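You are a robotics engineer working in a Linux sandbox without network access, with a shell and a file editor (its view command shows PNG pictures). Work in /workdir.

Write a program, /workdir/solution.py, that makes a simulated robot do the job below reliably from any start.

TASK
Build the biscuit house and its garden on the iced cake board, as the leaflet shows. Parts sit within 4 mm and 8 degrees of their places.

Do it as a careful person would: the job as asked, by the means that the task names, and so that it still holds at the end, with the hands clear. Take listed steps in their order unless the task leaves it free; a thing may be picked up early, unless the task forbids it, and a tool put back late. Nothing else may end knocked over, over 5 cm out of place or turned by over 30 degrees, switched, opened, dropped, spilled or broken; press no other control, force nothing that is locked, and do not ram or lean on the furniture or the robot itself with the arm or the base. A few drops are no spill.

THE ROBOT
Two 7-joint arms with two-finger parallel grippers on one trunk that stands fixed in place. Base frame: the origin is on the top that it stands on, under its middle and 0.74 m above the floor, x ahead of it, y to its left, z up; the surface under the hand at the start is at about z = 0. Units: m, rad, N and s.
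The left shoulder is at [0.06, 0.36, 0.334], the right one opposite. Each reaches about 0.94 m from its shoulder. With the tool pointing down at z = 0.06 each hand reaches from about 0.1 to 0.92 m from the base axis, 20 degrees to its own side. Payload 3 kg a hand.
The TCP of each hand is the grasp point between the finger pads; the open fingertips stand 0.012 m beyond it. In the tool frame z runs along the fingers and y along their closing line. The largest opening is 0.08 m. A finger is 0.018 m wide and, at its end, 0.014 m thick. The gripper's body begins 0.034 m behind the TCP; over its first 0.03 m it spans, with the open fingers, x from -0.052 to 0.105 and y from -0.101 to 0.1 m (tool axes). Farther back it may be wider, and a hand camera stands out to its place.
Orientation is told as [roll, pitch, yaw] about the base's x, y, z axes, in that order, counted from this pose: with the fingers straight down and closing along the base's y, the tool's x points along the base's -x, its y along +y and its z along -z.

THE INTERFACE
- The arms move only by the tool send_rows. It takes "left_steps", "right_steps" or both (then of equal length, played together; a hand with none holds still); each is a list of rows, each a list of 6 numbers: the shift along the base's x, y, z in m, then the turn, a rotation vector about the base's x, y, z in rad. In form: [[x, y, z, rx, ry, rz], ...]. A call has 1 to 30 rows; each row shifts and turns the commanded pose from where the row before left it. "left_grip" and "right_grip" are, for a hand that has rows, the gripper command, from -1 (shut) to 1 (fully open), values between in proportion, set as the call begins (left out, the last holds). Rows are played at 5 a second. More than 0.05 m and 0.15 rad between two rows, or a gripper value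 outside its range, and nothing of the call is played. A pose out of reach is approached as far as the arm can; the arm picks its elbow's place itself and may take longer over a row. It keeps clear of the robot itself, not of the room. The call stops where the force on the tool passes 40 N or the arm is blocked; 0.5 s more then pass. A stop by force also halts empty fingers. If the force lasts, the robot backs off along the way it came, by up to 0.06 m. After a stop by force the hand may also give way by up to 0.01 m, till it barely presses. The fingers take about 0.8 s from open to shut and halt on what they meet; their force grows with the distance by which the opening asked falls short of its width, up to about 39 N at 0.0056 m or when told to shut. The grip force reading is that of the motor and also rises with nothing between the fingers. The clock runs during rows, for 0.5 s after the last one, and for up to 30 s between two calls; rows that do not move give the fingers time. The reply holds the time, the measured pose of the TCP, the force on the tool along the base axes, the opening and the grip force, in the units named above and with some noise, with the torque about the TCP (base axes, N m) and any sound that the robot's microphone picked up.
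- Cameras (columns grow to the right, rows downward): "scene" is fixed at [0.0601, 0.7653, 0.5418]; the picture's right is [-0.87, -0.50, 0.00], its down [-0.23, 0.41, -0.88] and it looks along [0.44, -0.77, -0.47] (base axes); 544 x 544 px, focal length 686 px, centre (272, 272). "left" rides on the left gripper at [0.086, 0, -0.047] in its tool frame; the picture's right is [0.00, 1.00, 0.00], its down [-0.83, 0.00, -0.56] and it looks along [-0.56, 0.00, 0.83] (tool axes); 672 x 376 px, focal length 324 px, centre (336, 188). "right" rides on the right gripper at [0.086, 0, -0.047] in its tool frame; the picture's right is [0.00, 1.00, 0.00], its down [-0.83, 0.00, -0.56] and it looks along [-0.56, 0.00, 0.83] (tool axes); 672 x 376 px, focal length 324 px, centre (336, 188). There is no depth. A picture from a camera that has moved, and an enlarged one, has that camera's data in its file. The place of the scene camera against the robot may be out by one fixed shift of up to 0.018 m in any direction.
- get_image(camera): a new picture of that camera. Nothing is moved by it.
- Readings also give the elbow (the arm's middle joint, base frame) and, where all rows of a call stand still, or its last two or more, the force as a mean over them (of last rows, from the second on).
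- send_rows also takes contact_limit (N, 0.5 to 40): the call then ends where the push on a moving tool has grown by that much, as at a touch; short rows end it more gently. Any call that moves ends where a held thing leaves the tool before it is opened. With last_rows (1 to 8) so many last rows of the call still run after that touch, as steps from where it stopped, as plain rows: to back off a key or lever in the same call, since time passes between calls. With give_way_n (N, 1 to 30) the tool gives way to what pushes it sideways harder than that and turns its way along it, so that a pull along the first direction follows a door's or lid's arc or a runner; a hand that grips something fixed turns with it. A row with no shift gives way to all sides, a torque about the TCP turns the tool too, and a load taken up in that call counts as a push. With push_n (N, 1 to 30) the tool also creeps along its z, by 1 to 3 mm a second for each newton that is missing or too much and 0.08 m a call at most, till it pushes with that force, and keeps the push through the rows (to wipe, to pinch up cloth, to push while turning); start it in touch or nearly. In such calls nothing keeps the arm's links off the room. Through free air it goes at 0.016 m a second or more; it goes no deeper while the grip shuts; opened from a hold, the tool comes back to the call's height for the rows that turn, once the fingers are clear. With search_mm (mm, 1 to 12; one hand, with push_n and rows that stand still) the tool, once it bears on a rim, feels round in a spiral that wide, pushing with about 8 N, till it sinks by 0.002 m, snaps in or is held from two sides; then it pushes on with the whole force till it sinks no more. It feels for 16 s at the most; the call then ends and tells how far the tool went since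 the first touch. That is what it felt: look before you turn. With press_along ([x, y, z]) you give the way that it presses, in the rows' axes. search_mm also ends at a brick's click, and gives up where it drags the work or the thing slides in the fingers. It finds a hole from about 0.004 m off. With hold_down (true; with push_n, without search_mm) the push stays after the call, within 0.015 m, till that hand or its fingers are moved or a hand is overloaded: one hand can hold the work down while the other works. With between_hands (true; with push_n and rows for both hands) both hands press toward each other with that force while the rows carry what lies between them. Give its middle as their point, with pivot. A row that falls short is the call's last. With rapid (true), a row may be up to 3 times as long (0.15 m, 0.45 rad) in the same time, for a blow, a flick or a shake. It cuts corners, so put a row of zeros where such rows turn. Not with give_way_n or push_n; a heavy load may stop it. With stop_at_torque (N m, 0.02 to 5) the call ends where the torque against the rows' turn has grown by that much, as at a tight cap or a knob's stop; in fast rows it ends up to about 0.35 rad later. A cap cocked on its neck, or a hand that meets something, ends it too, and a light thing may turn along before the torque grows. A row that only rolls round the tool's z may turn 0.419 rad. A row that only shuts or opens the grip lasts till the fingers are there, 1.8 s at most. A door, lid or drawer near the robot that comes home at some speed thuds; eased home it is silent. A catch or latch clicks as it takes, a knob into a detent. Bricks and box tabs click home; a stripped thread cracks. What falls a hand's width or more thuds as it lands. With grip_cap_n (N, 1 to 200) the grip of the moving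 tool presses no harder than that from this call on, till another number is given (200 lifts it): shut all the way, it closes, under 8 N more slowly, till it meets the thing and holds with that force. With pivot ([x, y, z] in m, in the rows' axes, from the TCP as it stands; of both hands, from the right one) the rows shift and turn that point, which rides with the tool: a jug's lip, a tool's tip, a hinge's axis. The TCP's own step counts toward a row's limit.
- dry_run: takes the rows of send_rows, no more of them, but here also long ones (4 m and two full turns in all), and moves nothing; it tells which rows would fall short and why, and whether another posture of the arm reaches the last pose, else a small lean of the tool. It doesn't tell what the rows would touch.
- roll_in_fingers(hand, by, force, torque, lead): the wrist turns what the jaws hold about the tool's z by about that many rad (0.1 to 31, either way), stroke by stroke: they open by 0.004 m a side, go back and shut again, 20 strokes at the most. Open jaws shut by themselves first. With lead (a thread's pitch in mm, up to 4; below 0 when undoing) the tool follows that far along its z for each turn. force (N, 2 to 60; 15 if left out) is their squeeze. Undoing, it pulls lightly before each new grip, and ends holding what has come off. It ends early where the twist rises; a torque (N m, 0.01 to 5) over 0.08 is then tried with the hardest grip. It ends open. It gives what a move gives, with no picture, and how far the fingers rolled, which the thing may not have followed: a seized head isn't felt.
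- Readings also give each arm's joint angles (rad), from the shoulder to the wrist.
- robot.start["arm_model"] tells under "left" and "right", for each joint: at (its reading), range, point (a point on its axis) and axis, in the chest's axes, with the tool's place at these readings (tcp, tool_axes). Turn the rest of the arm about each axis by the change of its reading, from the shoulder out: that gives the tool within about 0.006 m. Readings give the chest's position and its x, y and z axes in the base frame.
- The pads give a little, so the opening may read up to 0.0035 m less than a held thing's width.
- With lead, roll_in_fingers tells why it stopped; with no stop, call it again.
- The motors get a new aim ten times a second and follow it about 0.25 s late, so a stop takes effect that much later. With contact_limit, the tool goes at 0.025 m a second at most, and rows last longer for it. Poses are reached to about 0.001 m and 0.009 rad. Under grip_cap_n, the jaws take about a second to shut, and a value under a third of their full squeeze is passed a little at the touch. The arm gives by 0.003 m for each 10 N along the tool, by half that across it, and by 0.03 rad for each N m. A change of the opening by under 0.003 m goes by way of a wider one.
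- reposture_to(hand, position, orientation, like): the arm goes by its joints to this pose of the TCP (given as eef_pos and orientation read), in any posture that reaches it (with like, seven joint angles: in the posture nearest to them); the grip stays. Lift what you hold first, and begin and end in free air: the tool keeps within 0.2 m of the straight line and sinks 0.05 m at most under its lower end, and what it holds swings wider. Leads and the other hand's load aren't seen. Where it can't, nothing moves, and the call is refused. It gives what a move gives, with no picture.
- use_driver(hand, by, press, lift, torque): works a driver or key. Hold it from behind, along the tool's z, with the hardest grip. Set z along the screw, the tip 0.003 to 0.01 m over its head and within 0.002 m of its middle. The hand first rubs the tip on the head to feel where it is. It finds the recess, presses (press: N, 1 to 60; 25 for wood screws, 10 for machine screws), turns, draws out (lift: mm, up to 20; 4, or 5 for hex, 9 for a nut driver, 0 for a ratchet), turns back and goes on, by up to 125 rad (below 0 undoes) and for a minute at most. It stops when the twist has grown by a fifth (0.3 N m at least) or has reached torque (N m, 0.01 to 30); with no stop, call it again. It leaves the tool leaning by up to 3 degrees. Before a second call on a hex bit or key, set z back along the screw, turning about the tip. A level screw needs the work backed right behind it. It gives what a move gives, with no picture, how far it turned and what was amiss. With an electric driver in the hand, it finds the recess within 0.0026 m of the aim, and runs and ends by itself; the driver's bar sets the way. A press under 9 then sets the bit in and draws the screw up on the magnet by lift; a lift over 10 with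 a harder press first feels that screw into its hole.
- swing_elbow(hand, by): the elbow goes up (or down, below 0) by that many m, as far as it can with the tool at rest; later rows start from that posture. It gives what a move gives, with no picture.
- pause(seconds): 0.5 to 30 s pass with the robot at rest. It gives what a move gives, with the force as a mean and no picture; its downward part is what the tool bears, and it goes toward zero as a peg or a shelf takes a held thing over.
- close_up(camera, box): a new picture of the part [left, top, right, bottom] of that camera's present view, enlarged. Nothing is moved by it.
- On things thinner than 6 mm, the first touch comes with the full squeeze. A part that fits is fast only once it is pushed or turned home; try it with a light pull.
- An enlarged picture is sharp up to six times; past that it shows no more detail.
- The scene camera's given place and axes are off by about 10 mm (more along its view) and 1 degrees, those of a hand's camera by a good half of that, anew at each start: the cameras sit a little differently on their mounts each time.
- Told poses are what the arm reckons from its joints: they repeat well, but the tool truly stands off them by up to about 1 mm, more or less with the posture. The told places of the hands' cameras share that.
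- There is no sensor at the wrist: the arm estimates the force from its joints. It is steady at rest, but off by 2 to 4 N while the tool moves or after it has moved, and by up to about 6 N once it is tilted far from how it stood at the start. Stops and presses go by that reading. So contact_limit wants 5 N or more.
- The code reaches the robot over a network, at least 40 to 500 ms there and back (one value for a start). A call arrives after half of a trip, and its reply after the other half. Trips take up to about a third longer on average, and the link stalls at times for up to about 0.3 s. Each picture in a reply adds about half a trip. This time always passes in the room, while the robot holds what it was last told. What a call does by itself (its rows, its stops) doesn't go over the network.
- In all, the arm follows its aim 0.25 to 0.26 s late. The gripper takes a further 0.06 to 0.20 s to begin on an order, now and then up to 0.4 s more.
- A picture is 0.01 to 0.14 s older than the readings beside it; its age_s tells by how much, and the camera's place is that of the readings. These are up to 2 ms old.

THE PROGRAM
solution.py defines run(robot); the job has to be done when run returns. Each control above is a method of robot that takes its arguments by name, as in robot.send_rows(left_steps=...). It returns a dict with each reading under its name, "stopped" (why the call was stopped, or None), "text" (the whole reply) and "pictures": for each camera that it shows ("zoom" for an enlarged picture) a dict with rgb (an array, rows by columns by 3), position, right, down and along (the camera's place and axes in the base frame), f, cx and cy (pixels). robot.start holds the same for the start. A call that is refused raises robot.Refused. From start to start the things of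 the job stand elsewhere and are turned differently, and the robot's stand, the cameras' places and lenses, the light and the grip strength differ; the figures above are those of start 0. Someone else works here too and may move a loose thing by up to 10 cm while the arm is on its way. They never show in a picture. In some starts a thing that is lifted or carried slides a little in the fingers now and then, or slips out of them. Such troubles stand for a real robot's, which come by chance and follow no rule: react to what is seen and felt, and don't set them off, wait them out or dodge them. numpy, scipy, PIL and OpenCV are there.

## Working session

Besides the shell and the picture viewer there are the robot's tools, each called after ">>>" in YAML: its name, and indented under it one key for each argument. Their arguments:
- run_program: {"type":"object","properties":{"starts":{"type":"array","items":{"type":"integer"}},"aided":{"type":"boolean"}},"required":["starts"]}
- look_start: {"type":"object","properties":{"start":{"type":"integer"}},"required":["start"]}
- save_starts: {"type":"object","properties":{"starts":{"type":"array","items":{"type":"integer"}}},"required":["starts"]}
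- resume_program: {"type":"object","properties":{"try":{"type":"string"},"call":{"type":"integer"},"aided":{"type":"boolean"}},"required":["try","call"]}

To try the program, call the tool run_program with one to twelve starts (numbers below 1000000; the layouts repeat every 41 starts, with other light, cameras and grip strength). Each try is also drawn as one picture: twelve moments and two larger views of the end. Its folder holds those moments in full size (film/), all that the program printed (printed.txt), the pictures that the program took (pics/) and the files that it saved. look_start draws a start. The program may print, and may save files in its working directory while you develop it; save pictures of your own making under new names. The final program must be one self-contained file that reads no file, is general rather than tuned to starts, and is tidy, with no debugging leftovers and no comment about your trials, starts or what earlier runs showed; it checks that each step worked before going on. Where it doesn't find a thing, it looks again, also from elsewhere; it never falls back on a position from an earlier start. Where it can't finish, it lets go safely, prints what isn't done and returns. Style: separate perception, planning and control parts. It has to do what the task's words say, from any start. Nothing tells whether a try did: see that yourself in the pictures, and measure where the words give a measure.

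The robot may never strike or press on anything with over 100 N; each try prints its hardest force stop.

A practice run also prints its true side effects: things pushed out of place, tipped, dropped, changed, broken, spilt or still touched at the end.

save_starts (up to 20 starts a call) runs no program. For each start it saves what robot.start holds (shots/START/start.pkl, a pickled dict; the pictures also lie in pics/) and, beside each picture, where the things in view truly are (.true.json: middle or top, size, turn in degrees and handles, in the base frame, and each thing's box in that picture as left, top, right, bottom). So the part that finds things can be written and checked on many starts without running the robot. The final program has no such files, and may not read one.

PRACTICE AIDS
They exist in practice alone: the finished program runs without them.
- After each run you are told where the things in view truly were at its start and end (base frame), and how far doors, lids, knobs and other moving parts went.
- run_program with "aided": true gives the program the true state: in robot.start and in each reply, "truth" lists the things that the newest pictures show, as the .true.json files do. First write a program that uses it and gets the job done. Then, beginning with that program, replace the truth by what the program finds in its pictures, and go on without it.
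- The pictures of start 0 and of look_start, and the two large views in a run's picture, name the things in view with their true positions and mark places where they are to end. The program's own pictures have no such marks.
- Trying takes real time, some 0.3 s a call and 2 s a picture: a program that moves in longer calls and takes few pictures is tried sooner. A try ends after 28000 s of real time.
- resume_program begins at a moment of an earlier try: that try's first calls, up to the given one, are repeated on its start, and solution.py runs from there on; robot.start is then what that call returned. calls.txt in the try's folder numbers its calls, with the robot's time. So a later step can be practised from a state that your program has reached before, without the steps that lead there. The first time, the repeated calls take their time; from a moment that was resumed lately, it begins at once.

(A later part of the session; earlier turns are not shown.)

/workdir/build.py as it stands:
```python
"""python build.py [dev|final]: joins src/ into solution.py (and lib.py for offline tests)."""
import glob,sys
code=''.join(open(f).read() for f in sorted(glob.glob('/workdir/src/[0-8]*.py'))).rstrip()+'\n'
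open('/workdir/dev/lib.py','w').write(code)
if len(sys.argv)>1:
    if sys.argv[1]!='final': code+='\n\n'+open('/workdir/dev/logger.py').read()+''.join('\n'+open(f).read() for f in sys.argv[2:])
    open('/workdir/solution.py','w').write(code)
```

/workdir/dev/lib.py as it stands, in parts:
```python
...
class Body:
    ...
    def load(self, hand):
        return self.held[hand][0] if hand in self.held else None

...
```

```bash
cd /workdir && cat src/10_kit.py src/50_body.py
```

```text
# ======================================================================================
# Known sizes: the kit and the leaflet
# ======================================================================================

HALF_TURNS = (spot(0, 0), spot(0, 0, yaw=180))


@dataclass
class Pinch:
    """Where the pads may meet a part (mm), the line they close along, and how poor a choice it is."""
    point: tuple
    cost: float = 0
    closing: np.ndarray = field(default_factory=Y.copy)
    width: float = 6
    shallow: tuple = (0,)  # how far the pads' middles may stay short of the point


@dataclass(eq=False)
class Kind:
    """A sort of part. Its origin is the middle of its foot, x runs along it and z up."""
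    name: str
    colour: str
    solid: Solid
    sinks: float = 0  # mm that it goes down between its neighbours
    pinches: list = ()
    edge_pinches: list = ()  # for a plate that lies flat
    twins: tuple = HALF_TURNS  # the motions that leave it looking the same
    rests: tuple = ((0, 0), (90, 0))  # turns about x and y, in degrees, in which it comes to rest
    squeeze: float = 15
    trim: Solid = None  # a white piece on it
    is_plate: bool = True
    is_round: bool = False

    @cached_property
    def coats(self):
        """The piece of each colour."""
        return {self.colour: self.solid, **({"white": self.trim} if self.trim else {})}

    @cached_property
    def skin(self):
        return np.vstack([solid.skin for solid in self.coats.values()])

    @cached_property
    def radius(self):
        return length(self.skin - self.solid.middle).max()

    @cached_property
    def probes(self):
        """A few points spread evenly over the coloured surface."""
        skin = self.solid.skin
        chosen, gap = [], length(skin - self.solid.middle) + 1
        for _ in range(64):
            chosen.append(skin[gap.argmax()])
            gap = np.minimum(gap, length(skin - chosen[-1]))
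        return np.array(chosen)

    def middle(self, frame):
        return apply(frame, self.solid.middle)

    def like(self, frame, model):
        """The same pose, described so that its axes come nearest to those of model."""
        if self.is_round:
            swing = frame[:3, :3].T @ model[:3, :3]
            return frame @ pose(axes=turn(Z * np.arctan2(swing[1, 0] - swing[0, 1], swing[0, 0] + swing[1, 1])))
        return max((frame @ twin for twin in self.twins), key=lambda same: (same[:3, :3] * model[:3, :3]).sum())

    def offset(self, frame, goal):
        """How far the part's middle is from that in the goal pose, and by what angle it is turned."""
        return length(self.middle(frame) - self.middle(goal)), length(difference(self.like(frame, goal), goal)[3:])


WALL = Kind("wall", "biscuit",
            plate([(62, 0), (62, 58), (50, 58), (48, 56), (48, 28.5), (40, 28.5), (40, 56), (38, 58)]), 11,
            [Pinch((0, 0, 46)), Pinch((25, 0, 46), 1)],
            [Pinch((x, 0, 29), x / 100, Z, 58) for x in (0, 14, 28, 53)])
GABLE = Kind("gable", "biscuit",
             plate([(34, 0), (36, 2), (36, 29.5), (44, 29.5), (44, 2), (46, 0), (54, 0), (54, 40), (66, 56.2),
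                    (61.4, 60), (55.7, 53.3), (0, 100)]), 58,
             [Pinch((0, 0, 81)), Pinch((22, 0, 66), 1)], [Pinch((56, 0, 30.3), 0, Z, 60.6)])
ROOF = Kind("roof", "chocolate", plate([(67, 0), (67, 70)]), 12,
            [Pinch((0, 0, 58)), Pinch((63, 0, 45), 1, shallow=(0, 2)), Pinch((63, 0, 35), 1, shallow=(0, 2))],
            [Pinch((x, 0, 35), x / 100, Z, 70) for x in (0, 15, 30, 45, 58)],
            twins=HALF_TURNS + tuple(twin @ about(35 * MM * Z, np.pi * Y) for twin in HALF_TURNS))
DOOR = Kind("door", "red", plate([(15, 0), (15, 30), (13.9, 35.7), (10.6, 40.6), (5.7, 43.9), (0, 45)]), 11,
            [Pinch((0, 0, 24), 0, X, 30, (0, 3)), Pinch((0, 0, 33))], [Pinch((0, 0, z), 0, X, 30) for z in (6, 12)])
BRANCH_TIPS = [Pinch((0, 0, 1), 0, X, 56), Pinch((0, 0, 24), 0, X, 46)]
SHORT_TREE = Kind("short tree half", "green",
                  plate([(28, 0), (16.2, 24), (23, 24), (11.3, 48), (6, 48), (4, 46), (4, 23.5)]), 11,
                  [Pinch((0, 0, 28)), Pinch((0, 0, 37), 0.1, shallow=(0, 4))], BRANCH_TIPS)
TALL_TREE = Kind("tall tree half", "green",
                 plate([(4, 24.5), (4, 2), (6, 0), (28, 0), (16.2, 24), (23, 24), (11, 48), (16, 48), (0, 75)]), 48,
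                 [Pinch((0, 0, 60), shallow=(0, 3, 5))], BRANCH_TIPS)
FENCE = Kind("fence", "biscuit", plate([(35, 0), (35, 26.4), (28, 34), (21, 26.4), (14, 34), (7, 26.4), (0, 34)]), 11,
             [Pinch((0, 0, 22), shallow=(0, 3, 5)), Pinch((26, 0, 23), 0.7, shallow=(0, 3, 5))],
             [Pinch((0, 0, 10), 0, X, 70), Pinch((28, 0, 17), 0, Z, 34), Pinch((0, 0, 17), 0, Z, 34)])
CHIMNEY = Kind("chimney", "red", plate([(0, 14.2), (17, 0), (17, 38)], 20), 16,
               [Pinch((0, 0, 38), 0, X, 38, (0, 5)), Pinch((0, 0, 38), 0, Y, 24, (0, 5))],
               rests=((0, 0), (90, 0), (0, 90), (180, 0)), squeeze=12, trim=plate([(19, 38), (19, 42)], 24),
               is_plate=False)
ORANGE, PURPLE, YELLOW = (
    Kind(colour + " gumdrop", colour, lathe([(9.5, 0), (8.6, 9), (7, 15), (4, 19)], 24), 6,
         [Pinch((0, 0, 9), width=18, shallow=(3, 5, 7))], twins=tuple(spot(0, 0, yaw=yaw) for yaw in range(0, 360, 15)),
         rests=((0, 0), (96, 0), (122, 0), (180, 0)), squeeze=5, is_plate=False, is_round=True)
    for colour in ("orange", "purple", "yellow"))

HOUSE = spot(35, 60)
PITCH = 40 * DEGREE
EAVE = HOUSE @ spot(0, 0, 100) @ pose(axes=turn(X * (np.pi / 2 - PITCH))) @ spot(0, 3, -72.3)
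TREES = ((68, -65), (-5, -115))

# The leaflet's steps: which kind goes where, from the middle of the board's top.
LEAFLET = [
    [(WALL, HOUSE @ spot(0, y)) for y in (-40, 40)],
    [(GABLE, HOUSE @ spot(x, 0, yaw=90)) for x in (44, -44)],
    [(DOOR, HOUSE @ spot(-64, 0, yaw=90))],
    [(ROOF, HOUSE @ twin @ inverse(HOUSE) @ EAVE) for twin in HALF_TURNS],
    [(CHIMNEY, HOUSE @ spot(0, 0, 93.6, 90))],
    [(SHORT_TREE, spot(x, y, yaw=90)) for x, y in TREES],
    [(TALL_TREE, spot(x, y)) for x, y in TREES],
    [(FENCE, spot(-98, y, yaw=90)) for y in (115, 5)],
    [(ORANGE, spot(-85, -130)), (PURPLE, spot(-85, -78)), (YELLOW, spot(-35, -40))],
]
PLACES = [place for step in LEAFLET for place in step]
RAILS = {WALL: [(-32, 32)], DOOR: [(-11, 11)], FENCE: [(-31, 31)], SHORT_TREE: [(-26, -9), (9, 26)]}


def piped_icing():
    """Points on the rails, end stops and rings that are piped on the board."""
    stop = lathe([(5, 0), (4.6, 6), (2, 11)], 10).skin
    ring = lathe([(16, 2), (15, 4), (13.5, 4.6), (12, 4), (11, 2)], 32).vertices
    bead = [(8.7 + 5 * np.cos(a), 5 + 5 * np.sin(a)) for a in np.arange(12) * np.pi / 6]
    points = []
    for kind, frame in PLACES:
        if kind.is_round:
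            points.append(apply(frame, ring))
        for side in (-1, 1) if kind in RAILS else ():
            points.append(apply(frame, stop + side * (kind.solid.half[0] + 6 * MM) * X))
            rail = [(x, side * y, z) for low, high in RAILS[kind]
                    for x in np.linspace(low, high, (high - low) // 3 + 1) for y, z in bead]
            points.append(apply(frame, np.array(rail) * MM))
    return np.vstack(points)


class Marks:
    """The brown strips on the board that show where the biscuits stand."""
    middle = np.zeros(3)

    def __init__(self):
        corners = np.array([(-1, -1, 0), (1, -1, 0), (1, 1, 0), (-1, 1, 0)])
        feet = [(frame, np.abs(kind.solid.vertices[kind.solid.vertices[:, 2] == 0]).max(0))
                for kind, frame in PLACES if kind.is_plate and kind is not ROOF]
        self.strips = np.array([apply(frame, corners * half) for frame, half in feet])
        points, tangents = along_lines(self.strips.reshape(-1, 3), np.roll(self.strips, -1, 1).reshape(-1, 3), 2 * MM)
        beside = points + 2 * MM * np.cross(tangents, Z)
        crossed = np.any([(np.abs(apply(inverse(frame), beside)) < half + MM).all(1) for frame, half in feet], 0)
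        plain = ~crossed & (cKDTree(ICING).query(points)[0] > 5 * MM)
        self.points, self.tangents = points[plain], tangents[plain]
        self.vertices = self.strips.reshape(-1, 3)

    def outline(self, eye):
        return self.points, unit(np.cross(self.tangents, eye - self.points))


ICING = piped_icing()
MARKS = Marks()
BOARD = Kind("board", "mark", MARKS)
BOARD_HEIGHT = 22.6 * MM

# The slots of the tray that carries the board, each made for one kind, and points on their rails.
SLOTS = [(kind, spot(x, y, -12.6, 90)) for kind, xs, ys in (
    (WALL, (-115, -69), (290,)), (ROOF, (-23, 23), (290,)), (GABLE, (69, 115), (290,)), (DOOR, (-50,), (-235,)),
    (FENCE, (5,), (-235, -340)), (SHORT_TREE, (60,), (-235, -340)), (TALL_TREE, (115,), (-235, -340)))
    for x in xs for y in ys]
SLOT_RAILS = np.vstack([Boxes([(np.array([-1, 1]) * (kind.solid.half[0] / MM - 7), (side * 4, side * 8), (0, 10))
                               for side in (-1, 1)], frame).skin() for kind, frame in SLOTS])

# The board, the tray and the table under it, and the zones round them to keep out of (mm, as in LEAFLET).
SUPPORTS = [((-120, 120), (-160, 160), (-30, 0)),
            ((-141, 141), (-401, 401), (-30, -12.6)),
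            ((-1000, 1000), (-1500, 1500), (-500, -22.6))]
RIMS = np.vstack([along_lines(corners, np.roll(corners, 1, 0), GRAIN)[0] for (x0, x1), (y0, y1), (_, z) in SUPPORTS[:2]
                  for corners in [np.array([(x0, y0, z), (x1, y0, z), (x1, y1, z), (x0, y1, z)]) * MM]])
FURNITURE = [((-1000, 1000), (-900, -655), (-30, 1500)),  # wall
             ((330, 900), (-700, -25), (-30, 305)),  # cabinet
             ((370, 900), (-700, -25), (300, 600)),  # what stands on it
             ((12, 335), (-700, -435), (330, 510)),  # shelf and what lies on it
             ((45, 305), (-700, -470), (308, 340)),  # its brackets
             ((45, 305), (-700, -635), (215, 340)),
             ((135, 310), (415, 600), (-30, 45))]  # towel
LEAFLET_STAND = spot(168, 190, -22) @ pose(axes=turn(Y * 27 * DEGREE))
LEAFLET_ZONE = [((0, 60), (-218, 218), (0, 305))]
WORK_AREA = [((-330, 330), (-640, 520), (-25, 150))]


# ======================================================================================
# Control: moving and taking pictures
# ======================================================================================

TOUCH = 7  # N by which the push may grow before a guarded move ends
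BRISK, GENTLE, CREEP = 0.1, 0.025, 0.009  # m/s


class Body:
    """The robot's controls and latest readings, and the parts in its hands."""

    def __init__(self, robot):
        self.robot, self.readings = robot, dict(robot.start)
        self.arms = {hand: Arm(robot.start, hand) for hand in HANDS}
        self.lenses = {hand: Lens(self.arms[hand]) for hand in HANDS}
        self.whole_pictures = {}
        self.held = {}  # hand: (part, grip)

    def _call(self, control, **arguments):
        reply = getattr(self.robot, control)(**arguments)
        self.readings.update(reply)
        for hand, (part, grip) in list(self.held.items()):
            part.pose = self.tool(hand) @ inverse(grip.tool)
            if self.opening(hand) < 0.35 * grip.width:
                del self.held[hand]
                raise Setback("it slipped out of the fingers", part)
        return reply

    def tool(self, hand):
        axes = Rotation.from_euler("xyz", self.readings[hand + "_orientation"]).as_matrix() @ TOOL_DOWN
        return self.arms[hand].error(self.posture(hand)) @ pose(self.readings[hand + "_eef_pos"], axes)

    def posture(self, hand):
        return np.array(self.readings[hand + "_joint angles"])

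    def opening(self, hand):
        return self.readings[hand + "_gripper_width"]

    def load(self, hand):
        return self.held[hand][0] if hand in self.held else None

    def on_tool(self, hand):
        """Balls round the hand and what it holds."""
        result = [PALM_BALLS, finger_balls(self.opening(hand))]
        if hand in self.held:
            part, grip = self.held[hand]
            result.append(balls(apply(inverse(grip.tool), part.kind.probes), 8 * MM))
        return np.vstack(result)

    def _rows(self, hand, rows, **options):
        """Play rows; tells whether they ran without a stop."""
        for first in range(0, len(rows), 30):
            if self._call("send_rows", **{hand + "_steps": rows[first:first + 30].tolist()}, **options)["stopped"]:
                return False
        return True

    def is_at(self, hand, target, within):
        miss = difference(self.tool(hand), target)
        return length(miss[:3]) < within and length(miss[3:]) < 0.03

    def can_glide(self, hand, targets):
        """Whether the robot would take the tool from here straight through the poses; if not, the posture is noted."""
        rows = [difference(*leg).tolist() for leg in zip([self.tool(hand)] + targets, targets)]
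        if "fall short" not in self.robot.dry_run(**{hand + "_steps": rows})["text"]:
            return True
        self.arms[hand].refused.append(self.arms[hand].approach(self.posture(hand)[None], targets[0])[0][0])
        return False

    def glide(self, hand, target, speed=BRISK, touch=None):
        """Move the tool straight to a pose; tells whether it got there."""
        way = difference(self.tool(hand), target)
        count = int(max(length(way[:3]) / (speed / 5), length(way[3:]) / 0.06)) + 1
        self._rows(hand, np.tile(way / count, (count, 1)), **({"contact_limit": touch} if touch else {}))
        return self.is_at(hand, target, 2 * MM)

    def feel(self, hand, target, touches):
        """Creep to a pose, giving up after so many touches or one that gained no ground; tells whether it got there."""
        for _ in range(touches):
            before = length(difference(self.tool(hand), target)[:3])
            if self.glide(hand, target, CREEP, TOUCH):
                return True
            if length(difference(self.tool(hand), target)[:3]) > before - MM:
                break
        return False

    def _reposture(self, hand, posture):
        tool = self.arms[hand].tool(posture)
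        orientation = Rotation.from_matrix(tool[:3, :3] @ TOOL_DOWN).as_euler("xyz")
        try:
            reply = self._call("reposture_to", hand=hand, position=tool[:3, 3].tolist(),
                               orientation=orientation.tolist(), like=posture.tolist())
        except self.robot.Refused:
            return False
        if not self.is_at(hand, tool, 8 * MM):
            raise Setback(f"the {hand} arm did not arrive: {reply['stopped']}")
        return True

    def swing(self, hand, start, end):
        """Turn the joints evenly from one posture to another; tells whether the robot went all the way.

        A stretch that is long, or for which the robot finds no way, is taken in halves.
        """
        span, middle = np.abs(end - start)[:6].max(), (start + end) / 2
        if span < 1.1 and self._reposture(hand, end):
            return True
        if span > 0.15:
            return self.swing(hand, start, middle) and self.swing(hand, middle, end)
        self.arms[hand].refused.append(end)
        return False

    def set_fingers(self, hand, opening, squeeze=15):
        grip = {hand + "_grip": float(2 * opening / WIDEST - 1)}
        self._rows(hand, np.zeros((9 if opening == 0 else 4, 6)), grip_cap_n=squeeze, **grip)

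    def view(self, hand, focus=None):
        """A picture of a hand's camera, enlarged to the focus points if there are any."""
        if focus is None or hand not in self.whole_pictures:
            picture = self.whole_pictures[hand] = self._call("get_image", camera=hand)["pictures"][hand]
        else:
            whole = self.whole_pictures[hand]
            size = np.array(np.shape(whole["rgb"])[1::-1])
            local = apply(inverse(self.tool(hand) @ CAMERA @ self.lenses[hand].mount), focus)
            scale = whole["f"] / np.maximum(local[:, 2:], 0.02)
            low, high = ((local[:, :2] + rim) * scale + (whole["cx"], whole["cy"]) for rim in (-0.025, 0.025))
            low, high = np.clip(low.min(0), 0, size), np.clip(high.max(0), 0, size)
            span = size * max(((high - low) / size).max(), 0.22)
            corner = np.clip((low + high - span) / 2, 0, size - span)
            picture = self._call("close_up", camera=hand, box=np.r_[corner, corner + span].tolist())["pictures"]["zoom"]
        other = OTHER[hand]
        blockers = [self.arms[other].balls(self.posture(other), PALM_BALLS)[0],
                    self.arms[hand].balls(self.posture(hand), PALM_BALLS[:0])[0, self.arms[hand].links < 2]]
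        blockers += [balls(Boxes(fingers(self.opening(side)), self.tool(side)).skin(), 0.7 * GRAIN) for side in HANDS]
        return View(picture, self.lenses[hand], self.posture(hand), np.vstack(blockers))
```

```bash
cd /workdir && python build.py && cat dev/prof.py dev/why.py && cat dev/plans.py && cat dev/mock.py | head -120
```

```text
import sys,resource; sys.path.insert(0,'/workdir/dev')
from flat import *
from loose import attempt
import cProfile,pstats,signal
def h(*a): raise KeyboardInterrupt
def prof(f,limit,least=2):
    signal.signal(signal.SIGALRM,h); signal.alarm(limit); pr=cProfile.Profile(); pr.enable()
    try: f()
    except KeyboardInterrupt: print('TIMEOUT')
    signal.alarm(0); pr.disable()
    for (f,l,nm),(cc,nc,tt,ct,_) in sorted(pstats.Stats(pr).stats.items(),key=lambda x:-x[1][3]):
        if 'lib.py' in f and ct>least: print(nm,l,nc,'%.0f'%ct,end=' | ')
    print('MB',resource.getrusage(0).ru_maxrss//1024,flush=True)
if __name__=='__main__':
    n=int(sys.argv[1]); idx=int(sys.argv[2]); b,W,p=setup(n,PLACES[idx][0],idx)
    if len(sys.argv)>4: p.pose=flat(p.kind,*eval(sys.argv[4]),W)
    prof(lambda:go(b,W,p,W.places[idx],'f') if p.kind.is_plate else attempt(b,W,W.places[idx],'x'),int(sys.argv[3]),8)
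import sys,time; sys.path.insert(0,'/workdir/dev')
from mock import *
import collections
# why do stances fail?
def why(s,tool,widths,wi,wo):
    if angle(tool[:3,2],-Z)>95*DEGREE: return 'tilt'
    if s.hand_room(tool,max(widths))<.6e-3: return 'hand'
    if min(s.hand_room(shifted(tool,sh*w),wd) for sh in (.15,.4,.7,1) for wd,w in zip(widths,(wi,wo)))<.6e-3: return 'handway'
    P=s.arm.postures(tool)[:8]
    if not len(P): return 'ik'
    (en,a),(ex,b)=(s.arm.approach(P,shifted(tool,w)) for w in (wi,wo))
    if not (a&b).any(): return 'ikway'
    g=s.gaps(np.vstack([en,P,ex]),PALM_BALLS,True)[1]; room=g.min(1).reshape(3,-1).min(0)
    if not (a&b&(room>5e-3)).any(): return 'arm'
    return 'OK'
def report(n,kind,idx,pi=0):
    m=Mock(n); b=Builder(m); W=b.world=true_world(n); done=[]
    for pl in W.places[:idx]:
        ps=[p for p in W.parts if p.kind is pl.kind and p not in done]
        if ps: ps[0].pose=pl.pose; done.append(ps[0])
    pl=W.places[idx]; p=[p for p in W.parts if p.kind is kind and p not in done][pi]; print(n,kind.name,fmt(p.pose))
    for h in HANDS:
        s=b.space(h,p); C=collections.Counter()
        for g in grips(kind):
            rank=['tilt','hand','handway','ik','ikway','arm','OK']
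            t=max((why(s,T,(g.width+EASE,g.width),-.065*T[:3,2],Z*(max(kind.sinks,25)+35)*MM) for T in [p.pose@tw@g.tool for tw in kind.twins]),key=rank.index)
            u=max((why(s,T,(g.width,g.width+EASE),Z*(kind.sinks+45)*MM,-.07*T[:3,2]) for T in [shifted(pl.pose@tw@g.tool,.002*Z) for tw in kind.twins]),key=rank.index)
            if 'OK' in (t,u): print('  ',h,(g.tool[:3,3]*1e3).round(),g.tool[:3,2].round(2),'y',g.tool[:3,1].round(),t,u)
if __name__=='__main__':
    report(5,DOOR,4); report(5,CHIMNEY,7)
def blame(s,T,ways):
    P=s.arm.postures(T)[:8]
    if not len(P): return
    A=[s.arm.approach(P,shifted(T,w)) for w in ways]; ok=A[0][1]&A[1][1]
    if not ok.any(): return
    Q=np.stack([A[0][0],P,A[1][0]],1)[ok]; best=None
    for q in Q:
        c,gp=s.gaps(q,PALM_BALLS,True); i,j=np.unravel_index(gp.argmin(),gp.shape); pt=c[i,j]; d=length(s.other_arm[:,:3]-pt)-s.other_arm[:,3]
        o=dict(trunk=TRUNK.distance(pt[None])[0],other=d.min(),room=s.world.room(pt[None])[0],sup=s.world.supports.distance(pt[None])[0] if j<11 else 9,cloud=s.tree.query(pt)[0] if j<11 else 9)
        k=min(o,key=o.get); r=(round(gp[i,j]*1e3),'stage %d ball %d %s %.0f(%d)'%(i,j,k,o[k]*1e3,d.argmin()),pt.round(2).tolist(),q[1].round(1).tolist())
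        best=max(best or r,r)
    return best
def setup(n,kind,idx):
    b=Builder(Mock(n)); W=b.world=true_world(n); done=[]
    for pl in W.places[:idx]:
        ps=[p for p in W.parts if p.kind is pl.kind and p not in done]
        if ps: ps[0].pose=pl.pose; done.append(ps[0])
    return b,W,[p for p in W.parts if p.kind is kind and p not in done][0]
def real(run,view,n):
    import pickle
    d=pickle.load(open(f'/workdir/runs/{run}/v{view:03d}.pkl','rb')); b=Builder(Mock(n)); W=b.world=World(d['board']); K={k.name:k for k,_ in PLACES}
    W.parts=[Part(K[a],T) for a,T in d['parts']]
    return b,W
import sys,time; sys.path.insert(0,'/workdir/dev')
from mock import *
verbose='-v' in sys.argv
e=lambda T:Rotation.from_matrix(T[:3,:3]@TOOL_DOWN).as_euler('xyz',degrees=True).round()
def settle(kind,T,W):
    if kind.is_plate: return T
    t=angle(T[:3,2],Z); want=0 if t<50*DEGREE else 96*DEGREE
    T=about(kind.middle(T),unit(np.cross(T[:3,2],Z))*(t-want))@T; sk=apply(T,kind.skin); return shifted(T,-(sk[:,2]-W.floor(sk)).min()*Z)
def sim(b,tag):
    W=b.world; b.confirm=lambda *a:None
    while places:=b.open_places():
        pl=min(places,key=b.tries.__getitem__)
        if pl.kind in W.missing(): W.parts.append(Part(pl.kind,pl.pose)); continue
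        b.tries[pl]+=1; t=time.time(); plan=b.plan(pl) if b.tries[pl]<6 else None
        if not plan:
            p=[p for p in b.spare() if p.kind is pl.kind][0]; print(tag,pl.kind.name,'NO PLAN %.1fs'%(time.time()-t),fmt(p.pose),flush=True); p.pose=pl.pose; continue
        p=plan.part; b.body.held[plan.hand]=p,replace(plan.grip,tool=inverse(plan.taking.goal)@plan.taking.tool); st=b.choose_setting(plan); b.body.held.clear()
        if verbose or not plan.place or time.time()-t>8: print(tag,'%-16s %5s %.1fs'%(p.kind.name,plan.hand,time.time()-t),p.pose[:2,3].round(2),(plan.grip.tool[:3,3]*1e3).round(),'take',e(plan.taking.tool),'set',e(st.tool),'' if plan.place else 'ASIDE %s tilt %.0f'%(st.goal[:3,3].round(3),angle(st.goal[:3,2],Z)/DEGREE),flush=True)
        p.pose=st.goal if plan.place else settle(p.kind,st.goal,W)
if __name__=='__main__':
  for n in [int(a) for a in sys.argv[1:] if a[0]!='-']:
    b=Builder(Mock(n)); b.world=true_world(n); sim(b,n)
"""Kinematic stand-in for the robot."""
import sys; sys.path.insert(0,'/workdir/dev')
from viz import *
import tri
class Mock:
    class Refused(Exception): pass
    def __init__(s,n):
        s.start=tri.start(n); s.arms={h:Arm(s.start,h) for h in HANDS}; s.q={h:s.arms[h].zero.copy() for h in HANDS}; s.w={h:.08 for h in HANDS}; s.n=0
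    def out(s):
        o={'stopped':None}; s.n+=1
        for h in HANDS:
            T=s.arms[h].tool(s.q[h]); o[h+'_eef_pos']=T[:3,3]; o[h+'_orientation']=Rotation.from_matrix(T[:3,:3]@TOOL_DOWN).as_euler('xyz'); o[h+'_joint angles']=s.q[h]; o[h+'_gripper_width']=s.w[h]
        return o
    def reposture_to(s,hand,position,orientation,like): s.q[hand]=np.array(like); return s.out()
    def send_rows(s,**a):
        for h in HANDS:
            if h+'_grip' in a: s.w[h]=max(0.006,(a[h+'_grip']+1)*.04)
            for r in a.get(h+'_steps',[]):
                T=s.arms[h].tool(s.q[h]); s.q[h]=s.arms[h].approach(s.q[h][None],pose(T[:3,3]+r[:3],turn(r[3:])@T[:3,:3]))[0][0]
        return s.out()
def true_world(n):
    o=tri.offset(n); W=World(pose(o+[0.355,-0.005,0.0226]))
    for kind,xs,ys in ((WALL,(240,286),(285,)),(ROOF,(332,378),(285,)),(GABLE,(424,470),(285,)),(FENCE,(360,),(-240,-345)),(SHORT_TREE,(415,),(-240,-345)),(TALL_TREE,(470,),(-240,-345)),(DOOR,(305,),(-240,))):
        for x in xs:
            for y in ys: W.parts.append(Part(kind,shifted(spot(x,y,10,90),o)))
    for t in tri.things(n):
        for k in (CHIMNEY,ORANGE,PURPLE,YELLOW):
            if k.name in t['name']:
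                R=turn(Z*t['yaw']*DEGREE)@turn(X*t['tilt']*DEGREE); T=pose(np.array(t['centre'])-R@k.solid.middle,R); T[2,3]-=(apply(T,k.skin)[:,2]-W.floor(apply(T,k.skin))).min()*(t['tilt']>0); W.parts.append(Part(k,T))
    return W
Mock.dry_run=lambda s,**a:{'text':''}
```

```bash
cd /workdir && cat dev/logger.py dev/tr.py lg.sh; ls runs; grep -h "^At the\|^Stopped" runs/019*/printed.txt runs/020*/printed.txt runs/021*/printed.txt | sort | uniq -c | sort -rn
```

```text
# ---- development logger ----
np.set_printoptions(suppress=True,linewidth=200)
import pickle as _pk, time as _tm, traceback as _tb
def _fmt(T): return '%s %s'%((T[:3,3]*1e3).round(1),Rotation.from_matrix(T[:3,:3]).as_euler('xyz',degrees=True).round(1))
def _ff(f): return 'None' if f is None else '%s sup %.2f n %d rough %.2f doubt %.2f'%(_fmt(f.pose),f.support,f.count,f.roughness,f.doubt*1e3)
_S=dict(n=0,calls=0,truth={},builder=None); _LOG=open('log.txt','w')
def _log(*a): print('[%d %.0fs cpu%.0f m%d]'%(_S['calls'],_S.get('clock',0),_tm.process_time(),_rss()),*a,file=_LOG,flush=True)
_call0=Body._call
def _call1(self,control,**a):
    _S['calls']+=1
    try: r=_call0(self,control,**a)
    except self.robot.Refused as e: _S['calls']-=1; _log('REFUSED',e,a.get('hand') and self.posture(a['hand']),np.round(a.get('like',0),2)); raise
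    _S['clock']=self.readings['clock']; _S['lasttruth']=r.get('truth')
    h=a.get('hand') or ('left' if 'left_steps' in a else 'right')
    odd={k:v for k,v in r.items() if not k.startswith(('left_','right_','chest')) and k not in ('clock','text','pictures','truth','taken') and v is not None and 'allow a turn' not in k}
    if control=='reposture_to':
        _log('  repost',h,np.round(a['like'],2),'dq %.2f'%np.abs(self.posture(h)-a['like']).max(),((self.tool(h)[:3,3]-a['position'])*1e3).round(1),'w',self.opening(h),odd or '')
    elif control=='send_rows':
        rows=np.array(a[h+'_steps'])
        _log('  rows',h,len(rows),(rows.sum(0)*1e3).round(1),{k:round(v,2) for k,v in a.items() if 'steps' not in k},'->',r[h+'_eef_pos'],r[h+'_orientation'],'F',r[h+'_ft_force'],'w',self.opening(h),r[h+'_finger_force'],odd or '')
    return r
Body._call=_call1
_view0=View.__init__
def _view1(self,picture,lens,q,rb):
    _view0(self,picture,lens,q,rb); self.n=_S['n']; _S['n']+=1; b=_S['builder']
    hand=[h for h in HANDS if b.body.lenses[h] is lens][0]
    p=dict(picture); p['rgb']=cv2.imencode('.png',np.asarray(p['rgb'],'u1'))[1]
    w=b.world
    _pk.dump(dict(picture=p,hand=hand,balls=rb.astype('f4'),mount=lens.mount,offsets=lens.arm.offsets,gains=lens.gains,truth=_S.get('lasttruth'),call=_S['calls'],q=b.body.posture(hand),
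        board=w and w.board,parts=w and [(q.kind.name,q.pose) for q in w.parts]),open('v%03d.pkl'%self.n,'wb'))
    _log('  view',self.n,hand,'f %.0f'%self.focal,'eye',self.eye.round(3),'along',self.frame[:3,2].round(2))
View.__init__=_view1
_b0=Builder.__init__
def _b1(self,robot): _S['builder']=self; _b0(self,robot)
Builder.__init__=_b1
def _wrap(name,say):
    f=globals()[name]
    def g(*a,**k):
        r=f(*a,**k); _log(name,say(r,*a)); return r
    globals()[name]=g
_wrap('see_board',lambda r,*a:_ff(r))
_wrap('calibrate',lambda r,s:_fmt(r)+''.join('\n     %s %s %s'%(h,_fmt(l.mount),(l.arm.offsets*1e3).round(1)) for h,l in _S['builder'].body.lenses.items()))
_wrap('search',lambda r,k,v,*a:'%s %s'%(k.name,_ff(r)))
def _saytrack(r,k,g,l,v,c,*a):
    _pk.dump(dict(kind=k.name,guess=g,leeway=l,views=[(x.n,None) for x in v],cloud=c.astype('f4'),result=r.pose),open('t%03d_%s.pkl'%(_S['calls'],k.name.split()[0]),'wb'))
    return '%s %s %s moved %s'%(k.name,[x.n for x in v],_ff(r),_fmt(inverse(g)@r.pose))
_wrap('track',_saytrack)
_wrap('fit_resting',lambda r,k,*a:'%s %s'%(k.name,_ff(r)))
def _eul(T): return Rotation.from_matrix(T[:3,:3]@TOOL_DOWN).as_euler('xyz',degrees=True).round()
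def _meth(name,say):
    f=getattr(Builder,name)
    def g(self,*a,**k):
        _log('>>',name,say(*a))
        try: return f(self,*a,**k)
        except Setback as e: _log('!!',name,e); raise
    setattr(Builder,name,g)
_meth('advance',lambda p:'%s %d'%(p[0].kind.name,len(p)))
_meth('come_to',lambda h,s:'%s %s %s goal %s'%(h,(s.tool[:3,3]*1e3).round(1),_eul(s.tool),s.goal is not None and _fmt(s.goal)))
_meth('take',lambda t:'%s %s grip %s tool %s q %s'%(t.hand,_fmt(t.part.pose),(t.grip.tool[:3,3]*1e3).round(),_eul(t.taking.tool),t.taking.postures[1].round(1)))
for _n in ('seek','review','let_go'): _meth(_n,lambda *a:'')
_run0=run
def run(robot):
    try: _run0(robot)
    except Exception: print(_tb.format_exc()[-200:]); _log(_tb.format_exc())
    print('calls',_S['calls'],'views',_S['n'],'clock',_S.get('clock'),'cpu %.0f'%_tm.process_time(),'MB',__import__('resource').getrusage(0).ru_maxrss//1024)
import sys; sys.path.insert(0,'/workdir/dev')
from viz import *
run=sys.argv[1]; seen=set()
for n in range(len(glob.glob(f'/workdir/runs/{run}/v*.pkl'))):
    d=rec(run,n)
    for t in d['truth'] or []:
        key=(t['name'],tuple(t['centre']),t.get('yaw'),t.get('tilt'))
        if any(a in t['name'] for a in sys.argv[2:]) and key not in seen: seen.add(key); print('v',n,'call',d['call'],*key)
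#!/bin/bash
# lg.sh RUN FROM TO [grep -v pattern]
awk -v a=$2 -v b=$3 '{ if (substr($1,1,1)=="[") n=substr($1,2)+0; if (n>=a && n<=b) print }' /workdir/runs/$1/log.txt | grep -v -E "${4:-XXXX}" | sed -E "s/ +/ /g; s/\[ /[/g; s/ [0-9]+s cpu[0-9]+( m[0-9]+)?\]/]/; s/'grip_cap_n'/cap/; s/'contact_limit'/lim/; s/\{'stopped': .stopped in (row [0-9]+) \((left|right) hand\): the force on the tool changed.*/TOUCH \1/; s/ \{\} / /" | cut -c1-${5:-200}
018_start1
018_start11
018_start22
019_start0
019_start1
019_start11
019_start14
019_start3
019_start32
019_start37
019_start5
020_start10
020_start12
020_start13
020_start15
020_start17
020_start18
020_start4
020_start6
020_start8
020_start9
021_start10
021_start37
021_start4
021_start6
021_start8
021_start9
022_start12
022_start15
022_start17
022_start3
     10 At the roof: it met something on the way down.
      9 At the roof: no roof can be brought to its place.
      2 Stopped: too many tries have failed.
      2 At the fence: it has slid in the fingers.
      2 At the door: it met something on the way down.
      1 At the roof: it slipped out of the fingers.
      1 At the purple gumdrop: the purple gumdrop is not where it was.
      1 At the orange gumdrop: the fingers did not get round it.
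      1 At the orange gumdrop: it slipped out of the fingers.
      1 At the orange gumdrop: it has slid in the fingers.
```

```bash
cd /workdir && grep -l "is not where it was\|did not get round" runs/0{18,19,20,21}*/printed.txt; cat > /tmp/mv.py <<'E'
import sys,glob,pickle,collections
import numpy as np
for run in sorted(glob.glob('/workdir/runs/0*')):
    last={}; out=[]; names=set()
    for f in sorted(glob.glob(run+'/v*.pkl')):
        try: d=pickle.load(open(f,'rb'))
        except Exception: continue
        cnt=collections.Counter(t['name'] for t in d['truth'] or [])
        for t in d['truth'] or []:
            names.add(t['name'])
            last.setdefault(t['name'],[])
            c=np.array(t['centre'])
            if all(np.linalg.norm(c-o[1])>0.003 for o in last[t['name']]): last[t['name']].append((d['call'],c))
    print(run.split('/')[-1],{k[:22]:[o[0] for o in v] for k,v in last.items() if len(v)>1 and (not any(w in k for w in ('wall','gable','roof','door','tree','fence','gumdrop','chimney')) or v[1][0]<60)})
print(names)
E
python /tmp/mv.py
```

```text
runs/019_start1/printed.txt
runs/021_start4/printed.txt
018_start1 {'biscuit wall': [2, 2], 'biscuit roof': [2, 2], 'biscuit gable': [2, 2], 'biscuit fence': [2, 2], 'short tree half': [2, 2], 'tall tree half': [2, 2]}
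018_start11 {'biscuit wall': [2, 2], 'biscuit roof': [2, 2], 'biscuit gable': [2, 2], 'biscuit fence': [2, 2], 'short tree half': [2, 2], 'tall tree half': [2, 2]}
018_start22 {'biscuit wall': [2, 2], 'biscuit roof': [2, 2], 'biscuit gable': [2, 2], 'biscuit fence': [2, 2], 'short tree half': [2, 2], 'tall tree half': [2, 2]}
019_start0 {'biscuit wall': [2, 2, 71, 78, 90, 97], 'biscuit roof': [2, 2, 187, 195, 215, 223], 'biscuit gable': [2, 2, 111, 124, 140, 149], 'biscuit fence': [2, 2, 358, 366, 381, 391], 'short tree half': [2, 2, 269, 278, 292, 301], 'tall tree half': [2, 2, 315, 324, 336, 343]}
019_start1 {'biscuit wall': [2, 2, 72, 80, 93, 100, 563], 'biscuit roof': [2, 2, 185, 193, 213, 220], 'biscuit gable': [2, 2, 114, 124, 138, 147, 503], 'biscuit fence': [2, 2, 359, 367, 384, 393], 'short tree half': [2, 2, 272, 281, 293, 302, 503], 'tall tree half': [2, 2, 315, 324, 336, 344, 503]}
019_start11 {'biscuit wall': [2, 2, 70, 77, 89, 96], 'biscuit roof': [2, 2, 199, 206, 223, 231], 'biscuit gable': [2, 2, 107, 115, 127, 137], 'biscuit fence': [2, 2, 362, 370, 388, 396], 'short tree half': [2, 2, 276, 284, 297, 305], 'tall tree half': [2, 2, 317, 326, 338, 347]}
019_start14 {'biscuit wall': [2, 2, 76, 84, 97, 104], 'biscuit roof': [2, 2, 190, 198, 218, 226], 'biscuit gable': [2, 2, 118, 128, 143, 152], 'biscuit fence': [2, 2, 364, 372, 389, 398], 'short tree half': [2, 2, 272, 281, 295, 304], 'tall tree half': [2, 2, 318, 326, 339, 347]}
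019_start3 {'biscuit wall': [2, 2, 72, 79, 92, 99], 'biscuit roof': [2, 2, 187, 195, 215, 222], 'biscuit gable': [2, 2, 113, 124, 140, 149], 'biscuit fence': [2, 2, 351, 359, 376, 385], 'short tree half': [2, 2, 265, 274, 286, 295], 'tall tree half': [2, 2, 308, 317, 329, 336]}
019_start32 {'biscuit wall': [2, 2, 72, 79, 91, 98], 'biscuit roof': [2, 2, 203, 211, 231, 238], 'biscuit gable': [2, 2, 113, 123, 138, 147], 'biscuit fence': [2, 2, 381, 389, 406, 416], 'short tree half': [2, 2, 287, 297, 311, 320], 'tall tree half': [2, 2, 334, 343, 357, 365]}
019_start37 {'biscuit wall': [2, 2, 72, 79, 91, 98], 'biscuit roof': [2, 2, 212, 220, 236], 'biscuit gable': [2, 2, 113, 123, 138, 147], 'biscuit fence': [2, 2], 'short tree half': [2, 2], 'tall tree half': [2, 2]}
019_start5 {'biscuit wall': [2, 2, 73, 81, 95, 102], 'biscuit roof': [2, 2, 190, 198, 213, 220], 'biscuit gable': [2, 2, 114, 123, 136, 145], 'biscuit fence': [2, 2, 354, 362, 378, 386], 'short tree half': [2, 2, 269, 276, 289, 297], 'tall tree half': [2, 2, 310, 317, 330, 339]}
020_start10 {'biscuit wall': [2, 2], 'biscuit roof': [2, 2], 'biscuit gable': [2, 2], 'biscuit fence': [2, 2], 'short tree half': [2, 2], 'tall tree half': [2, 2]}
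020_start12 {'biscuit wall': [2, 2], 'biscuit roof': [2, 2], 'biscuit gable': [2, 2], 'biscuit fence': [2, 2], 'short tree half': [2, 2], 'tall tree half': [2, 2]}
020_start13 {'biscuit wall': [2, 2, 77, 85, 98, 105], 'biscuit roof': [2, 2, 188, 195, 214, 221], 'biscuit gable': [2, 2, 118, 126, 138, 147], 'biscuit fence': [2, 2, 345, 353, 370, 378], 'short tree half': [2, 2, 262, 270, 282, 290], 'tall tree half': [2, 2, 303, 312, 324, 331]}
020_start15 {'biscuit wall': [2, 2], 'biscuit roof': [2, 2], 'biscuit gable': [2, 2], 'biscuit fence': [2, 2], 'short tree half': [2, 2], 'tall tree half': [2, 2]}
020_start17 {'biscuit wall': [2, 2], 'biscuit roof': [2, 2], 'biscuit gable': [2, 2], 'biscuit fence': [2, 2], 'short tree half': [2, 2], 'tall tree half': [2, 2]}
020_start18 {'biscuit wall': [2, 2, 77, 84, 96, 103], 'biscuit roof': [2, 2, 221, 229, 249, 256], 'biscuit gable': [2, 2, 117, 131, 147, 156], 'biscuit fence': [2, 2, 393, 401, 418, 427], 'short tree half': [2, 2, 305, 314, 328, 336], 'tall tree half': [2, 2, 350, 359, 371, 378]}
020_start4 {'biscuit wall': [2, 2], 'biscuit roof': [2, 2], 'biscuit gable': [2, 2], 'biscuit fence': [2, 2], 'short tree half': [2, 2], 'tall tree half': [2, 2]}
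020_start6 {'biscuit wall': [2, 2], 'biscuit roof': [2, 2], 'biscuit gable': [2, 2], 'biscuit fence': [2, 2], 'short tree half': [2, 2], 'tall tree half': [2, 2]}
020_start8 {'biscuit wall': [2, 2], 'biscuit roof': [2, 2], 'biscuit gable': [2, 2], 'biscuit fence': [2, 2], 'short tree half': [2, 2], 'tall tree half': [2, 2]}
020_start9 {'biscuit wall': [2, 2, 79, 87, 101, 108], 'biscuit roof': [2, 2, 188, 196, 216, 463], 'biscuit gable': [2, 2, 121, 129, 141, 150], 'biscuit fence': [2, 2], 'short tree half': [2, 2], 'tall tree half': [2, 2]}
021_start10 {'biscuit wall': [2, 2, 72, 79, 91, 98], 'biscuit roof': [2, 2, 189, 197, 217, 224], 'biscuit gable': [2, 2, 112, 126, 142, 151], 'biscuit fence': [2, 2, 355, 363, 380, 390], 'short tree half': [2, 2, 268, 277, 290, 298], 'tall tree half': [2, 2, 312, 321, 333, 340]}
021_start37 {'biscuit wall': [2, 2, 72, 79, 91, 98], 'biscuit roof': [2, 2, 209, 217, 237, 244], 'biscuit gable': [2, 2, 113, 124, 141, 150], 'biscuit fence': [2, 2, 380, 399, 407, 424, 435, 444], 'short tree half': [2, 2, 293, 302, 315, 323], 'tall tree half': [2, 2, 336, 344, 357, 364]}
021_start4 {'biscuit wall': [2, 2, 73, 80, 92, 100], 'biscuit roof': [2, 2, 197, 205, 225, 232], 'biscuit gable': [2, 2, 115, 126, 143, 152], 'biscuit fence': [2, 2, 365, 373, 390, 398], 'short tree half': [2, 2, 279, 288, 301, 310], 'tall tree half': [2, 2, 323, 331, 343, 350]}
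021_start6 {'biscuit wall': [2, 2, 70, 77, 89, 96], 'biscuit roof': [2, 2, 175, 183, 203, 210], 'biscuit gable': [2, 2, 109, 118, 131, 140], 'biscuit fence': [2, 2, 335, 343, 360, 368], 'short tree half': [2, 2, 253, 260, 273, 281], 'tall tree half': [2, 2, 293, 302, 313, 320]}
021_start8 {'biscuit wall': [2, 2, 73, 80, 92, 99], 'biscuit roof': [2, 2, 192, 200, 220, 227], 'biscuit gable': [2, 2, 114, 126, 143, 152], 'biscuit fence': [2, 2, 375, 383, 400, 411], 'short tree half': [2, 2, 279, 290, 308, 317], 'tall tree half': [2, 2, 331, 340, 352, 360]}
021_start9 {'biscuit wall': [2, 2, 78, 86, 100, 107], 'biscuit roof': [2, 2, 193, 200, 219, 226], 'biscuit gable': [2, 2, 120, 129, 142, 151], 'biscuit fence': [2, 2, 350, 358, 372, 380], 'short tree half': [2, 2, 265, 273, 286, 295], 'tall tree half': [2, 2, 308, 316, 328, 335]}
022_start12 {'biscuit wall': [2, 2, 74, 81, 93, 100], 'biscuit roof': [2, 2, 118], 'biscuit gable': [2, 2, 118, 147], 'biscuit fence': [2, 2], 'short tree half': [2, 2, 225, 262, 271, 302, 320, 339, 347], 'tall tree half': [2, 2, 363, 400, 415, 424, 436, 445]}
022_start15 {'biscuit wall': [2, 2, 73, 80, 97], 'biscuit roof': [2, 2], 'biscuit gable': [2, 2], 'biscuit fence': [2, 2], 'short tree half': [2, 2, 359, 497, 514, 534, 542], 'tall tree half': [2, 2]}
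022_start17 {'biscuit wall': [2, 2, 73, 73, 103, 133, 151, 158, 181], 'biscuit roof': [2, 2, 181, 205, 213, 228], 'biscuit gable': [2, 2], 'biscuit fence': [2, 2], 'short tree half': [2, 2, 327, 360, 395, 414], 'tall tree half': [2, 2]}
022_start3 {'biscuit wall': [2, 2, 75, 98, 105, 117, 125], 'biscuit roof': [2, 2, 255, 263, 283, 290], 'biscuit gable': [2, 2, 140, 150, 167, 183, 192], 'biscuit fence': [2, 2, 483, 491], 'short tree half': [2, 2, 335, 358], 'tall tree half': [2, 2]}
{'biscuit fence', 'biscuit chimney', 'biscuit roof', 'biscuit door', 'short tree half', 'biscuit gable', 'purple gumdrop', 'orange gumdrop', 'yellow gumdrop', 'tall tree half', 'biscuit wall'}
```

```bash
cd /workdir && timeout 400 python dev/prof.py 35 15 300 2>&1 | tail -8 | cut -c1-1500
```

```text
TIMEOUT
choose 1131 20 299 | cheapest 1115 300315 299 | plan 2010 3 299 | regrip 1403 71404 248 | option 1329 268277 248 | stance 1287 241530 212 | plan_removal 1530 2 193 | coming 1323 313768 168 | hand_room 1239 301944 149 | plan_transfer 1498 5 106 | approach 523 18542 95 | distance 196 1453352 77 | ease 1249 28272 77 | room 1254 139656 72 | floor_room 1233 330218 57 | postures 551 5681 56 | direct 1503 5 50 | transfer 1354 9171 50 | option 1345 112033 46 | stand_distance 486 335708 38 | room 634 307434 33 | <genexpr> 1304 15957 28 | turn_vector 48 282305 25 | gaps 1266 5490 23 | motions 492 287782 17 | length 86 1399255 12 | variants 557 2183 11 | __init__ 191 167097 8 | MB 154
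```

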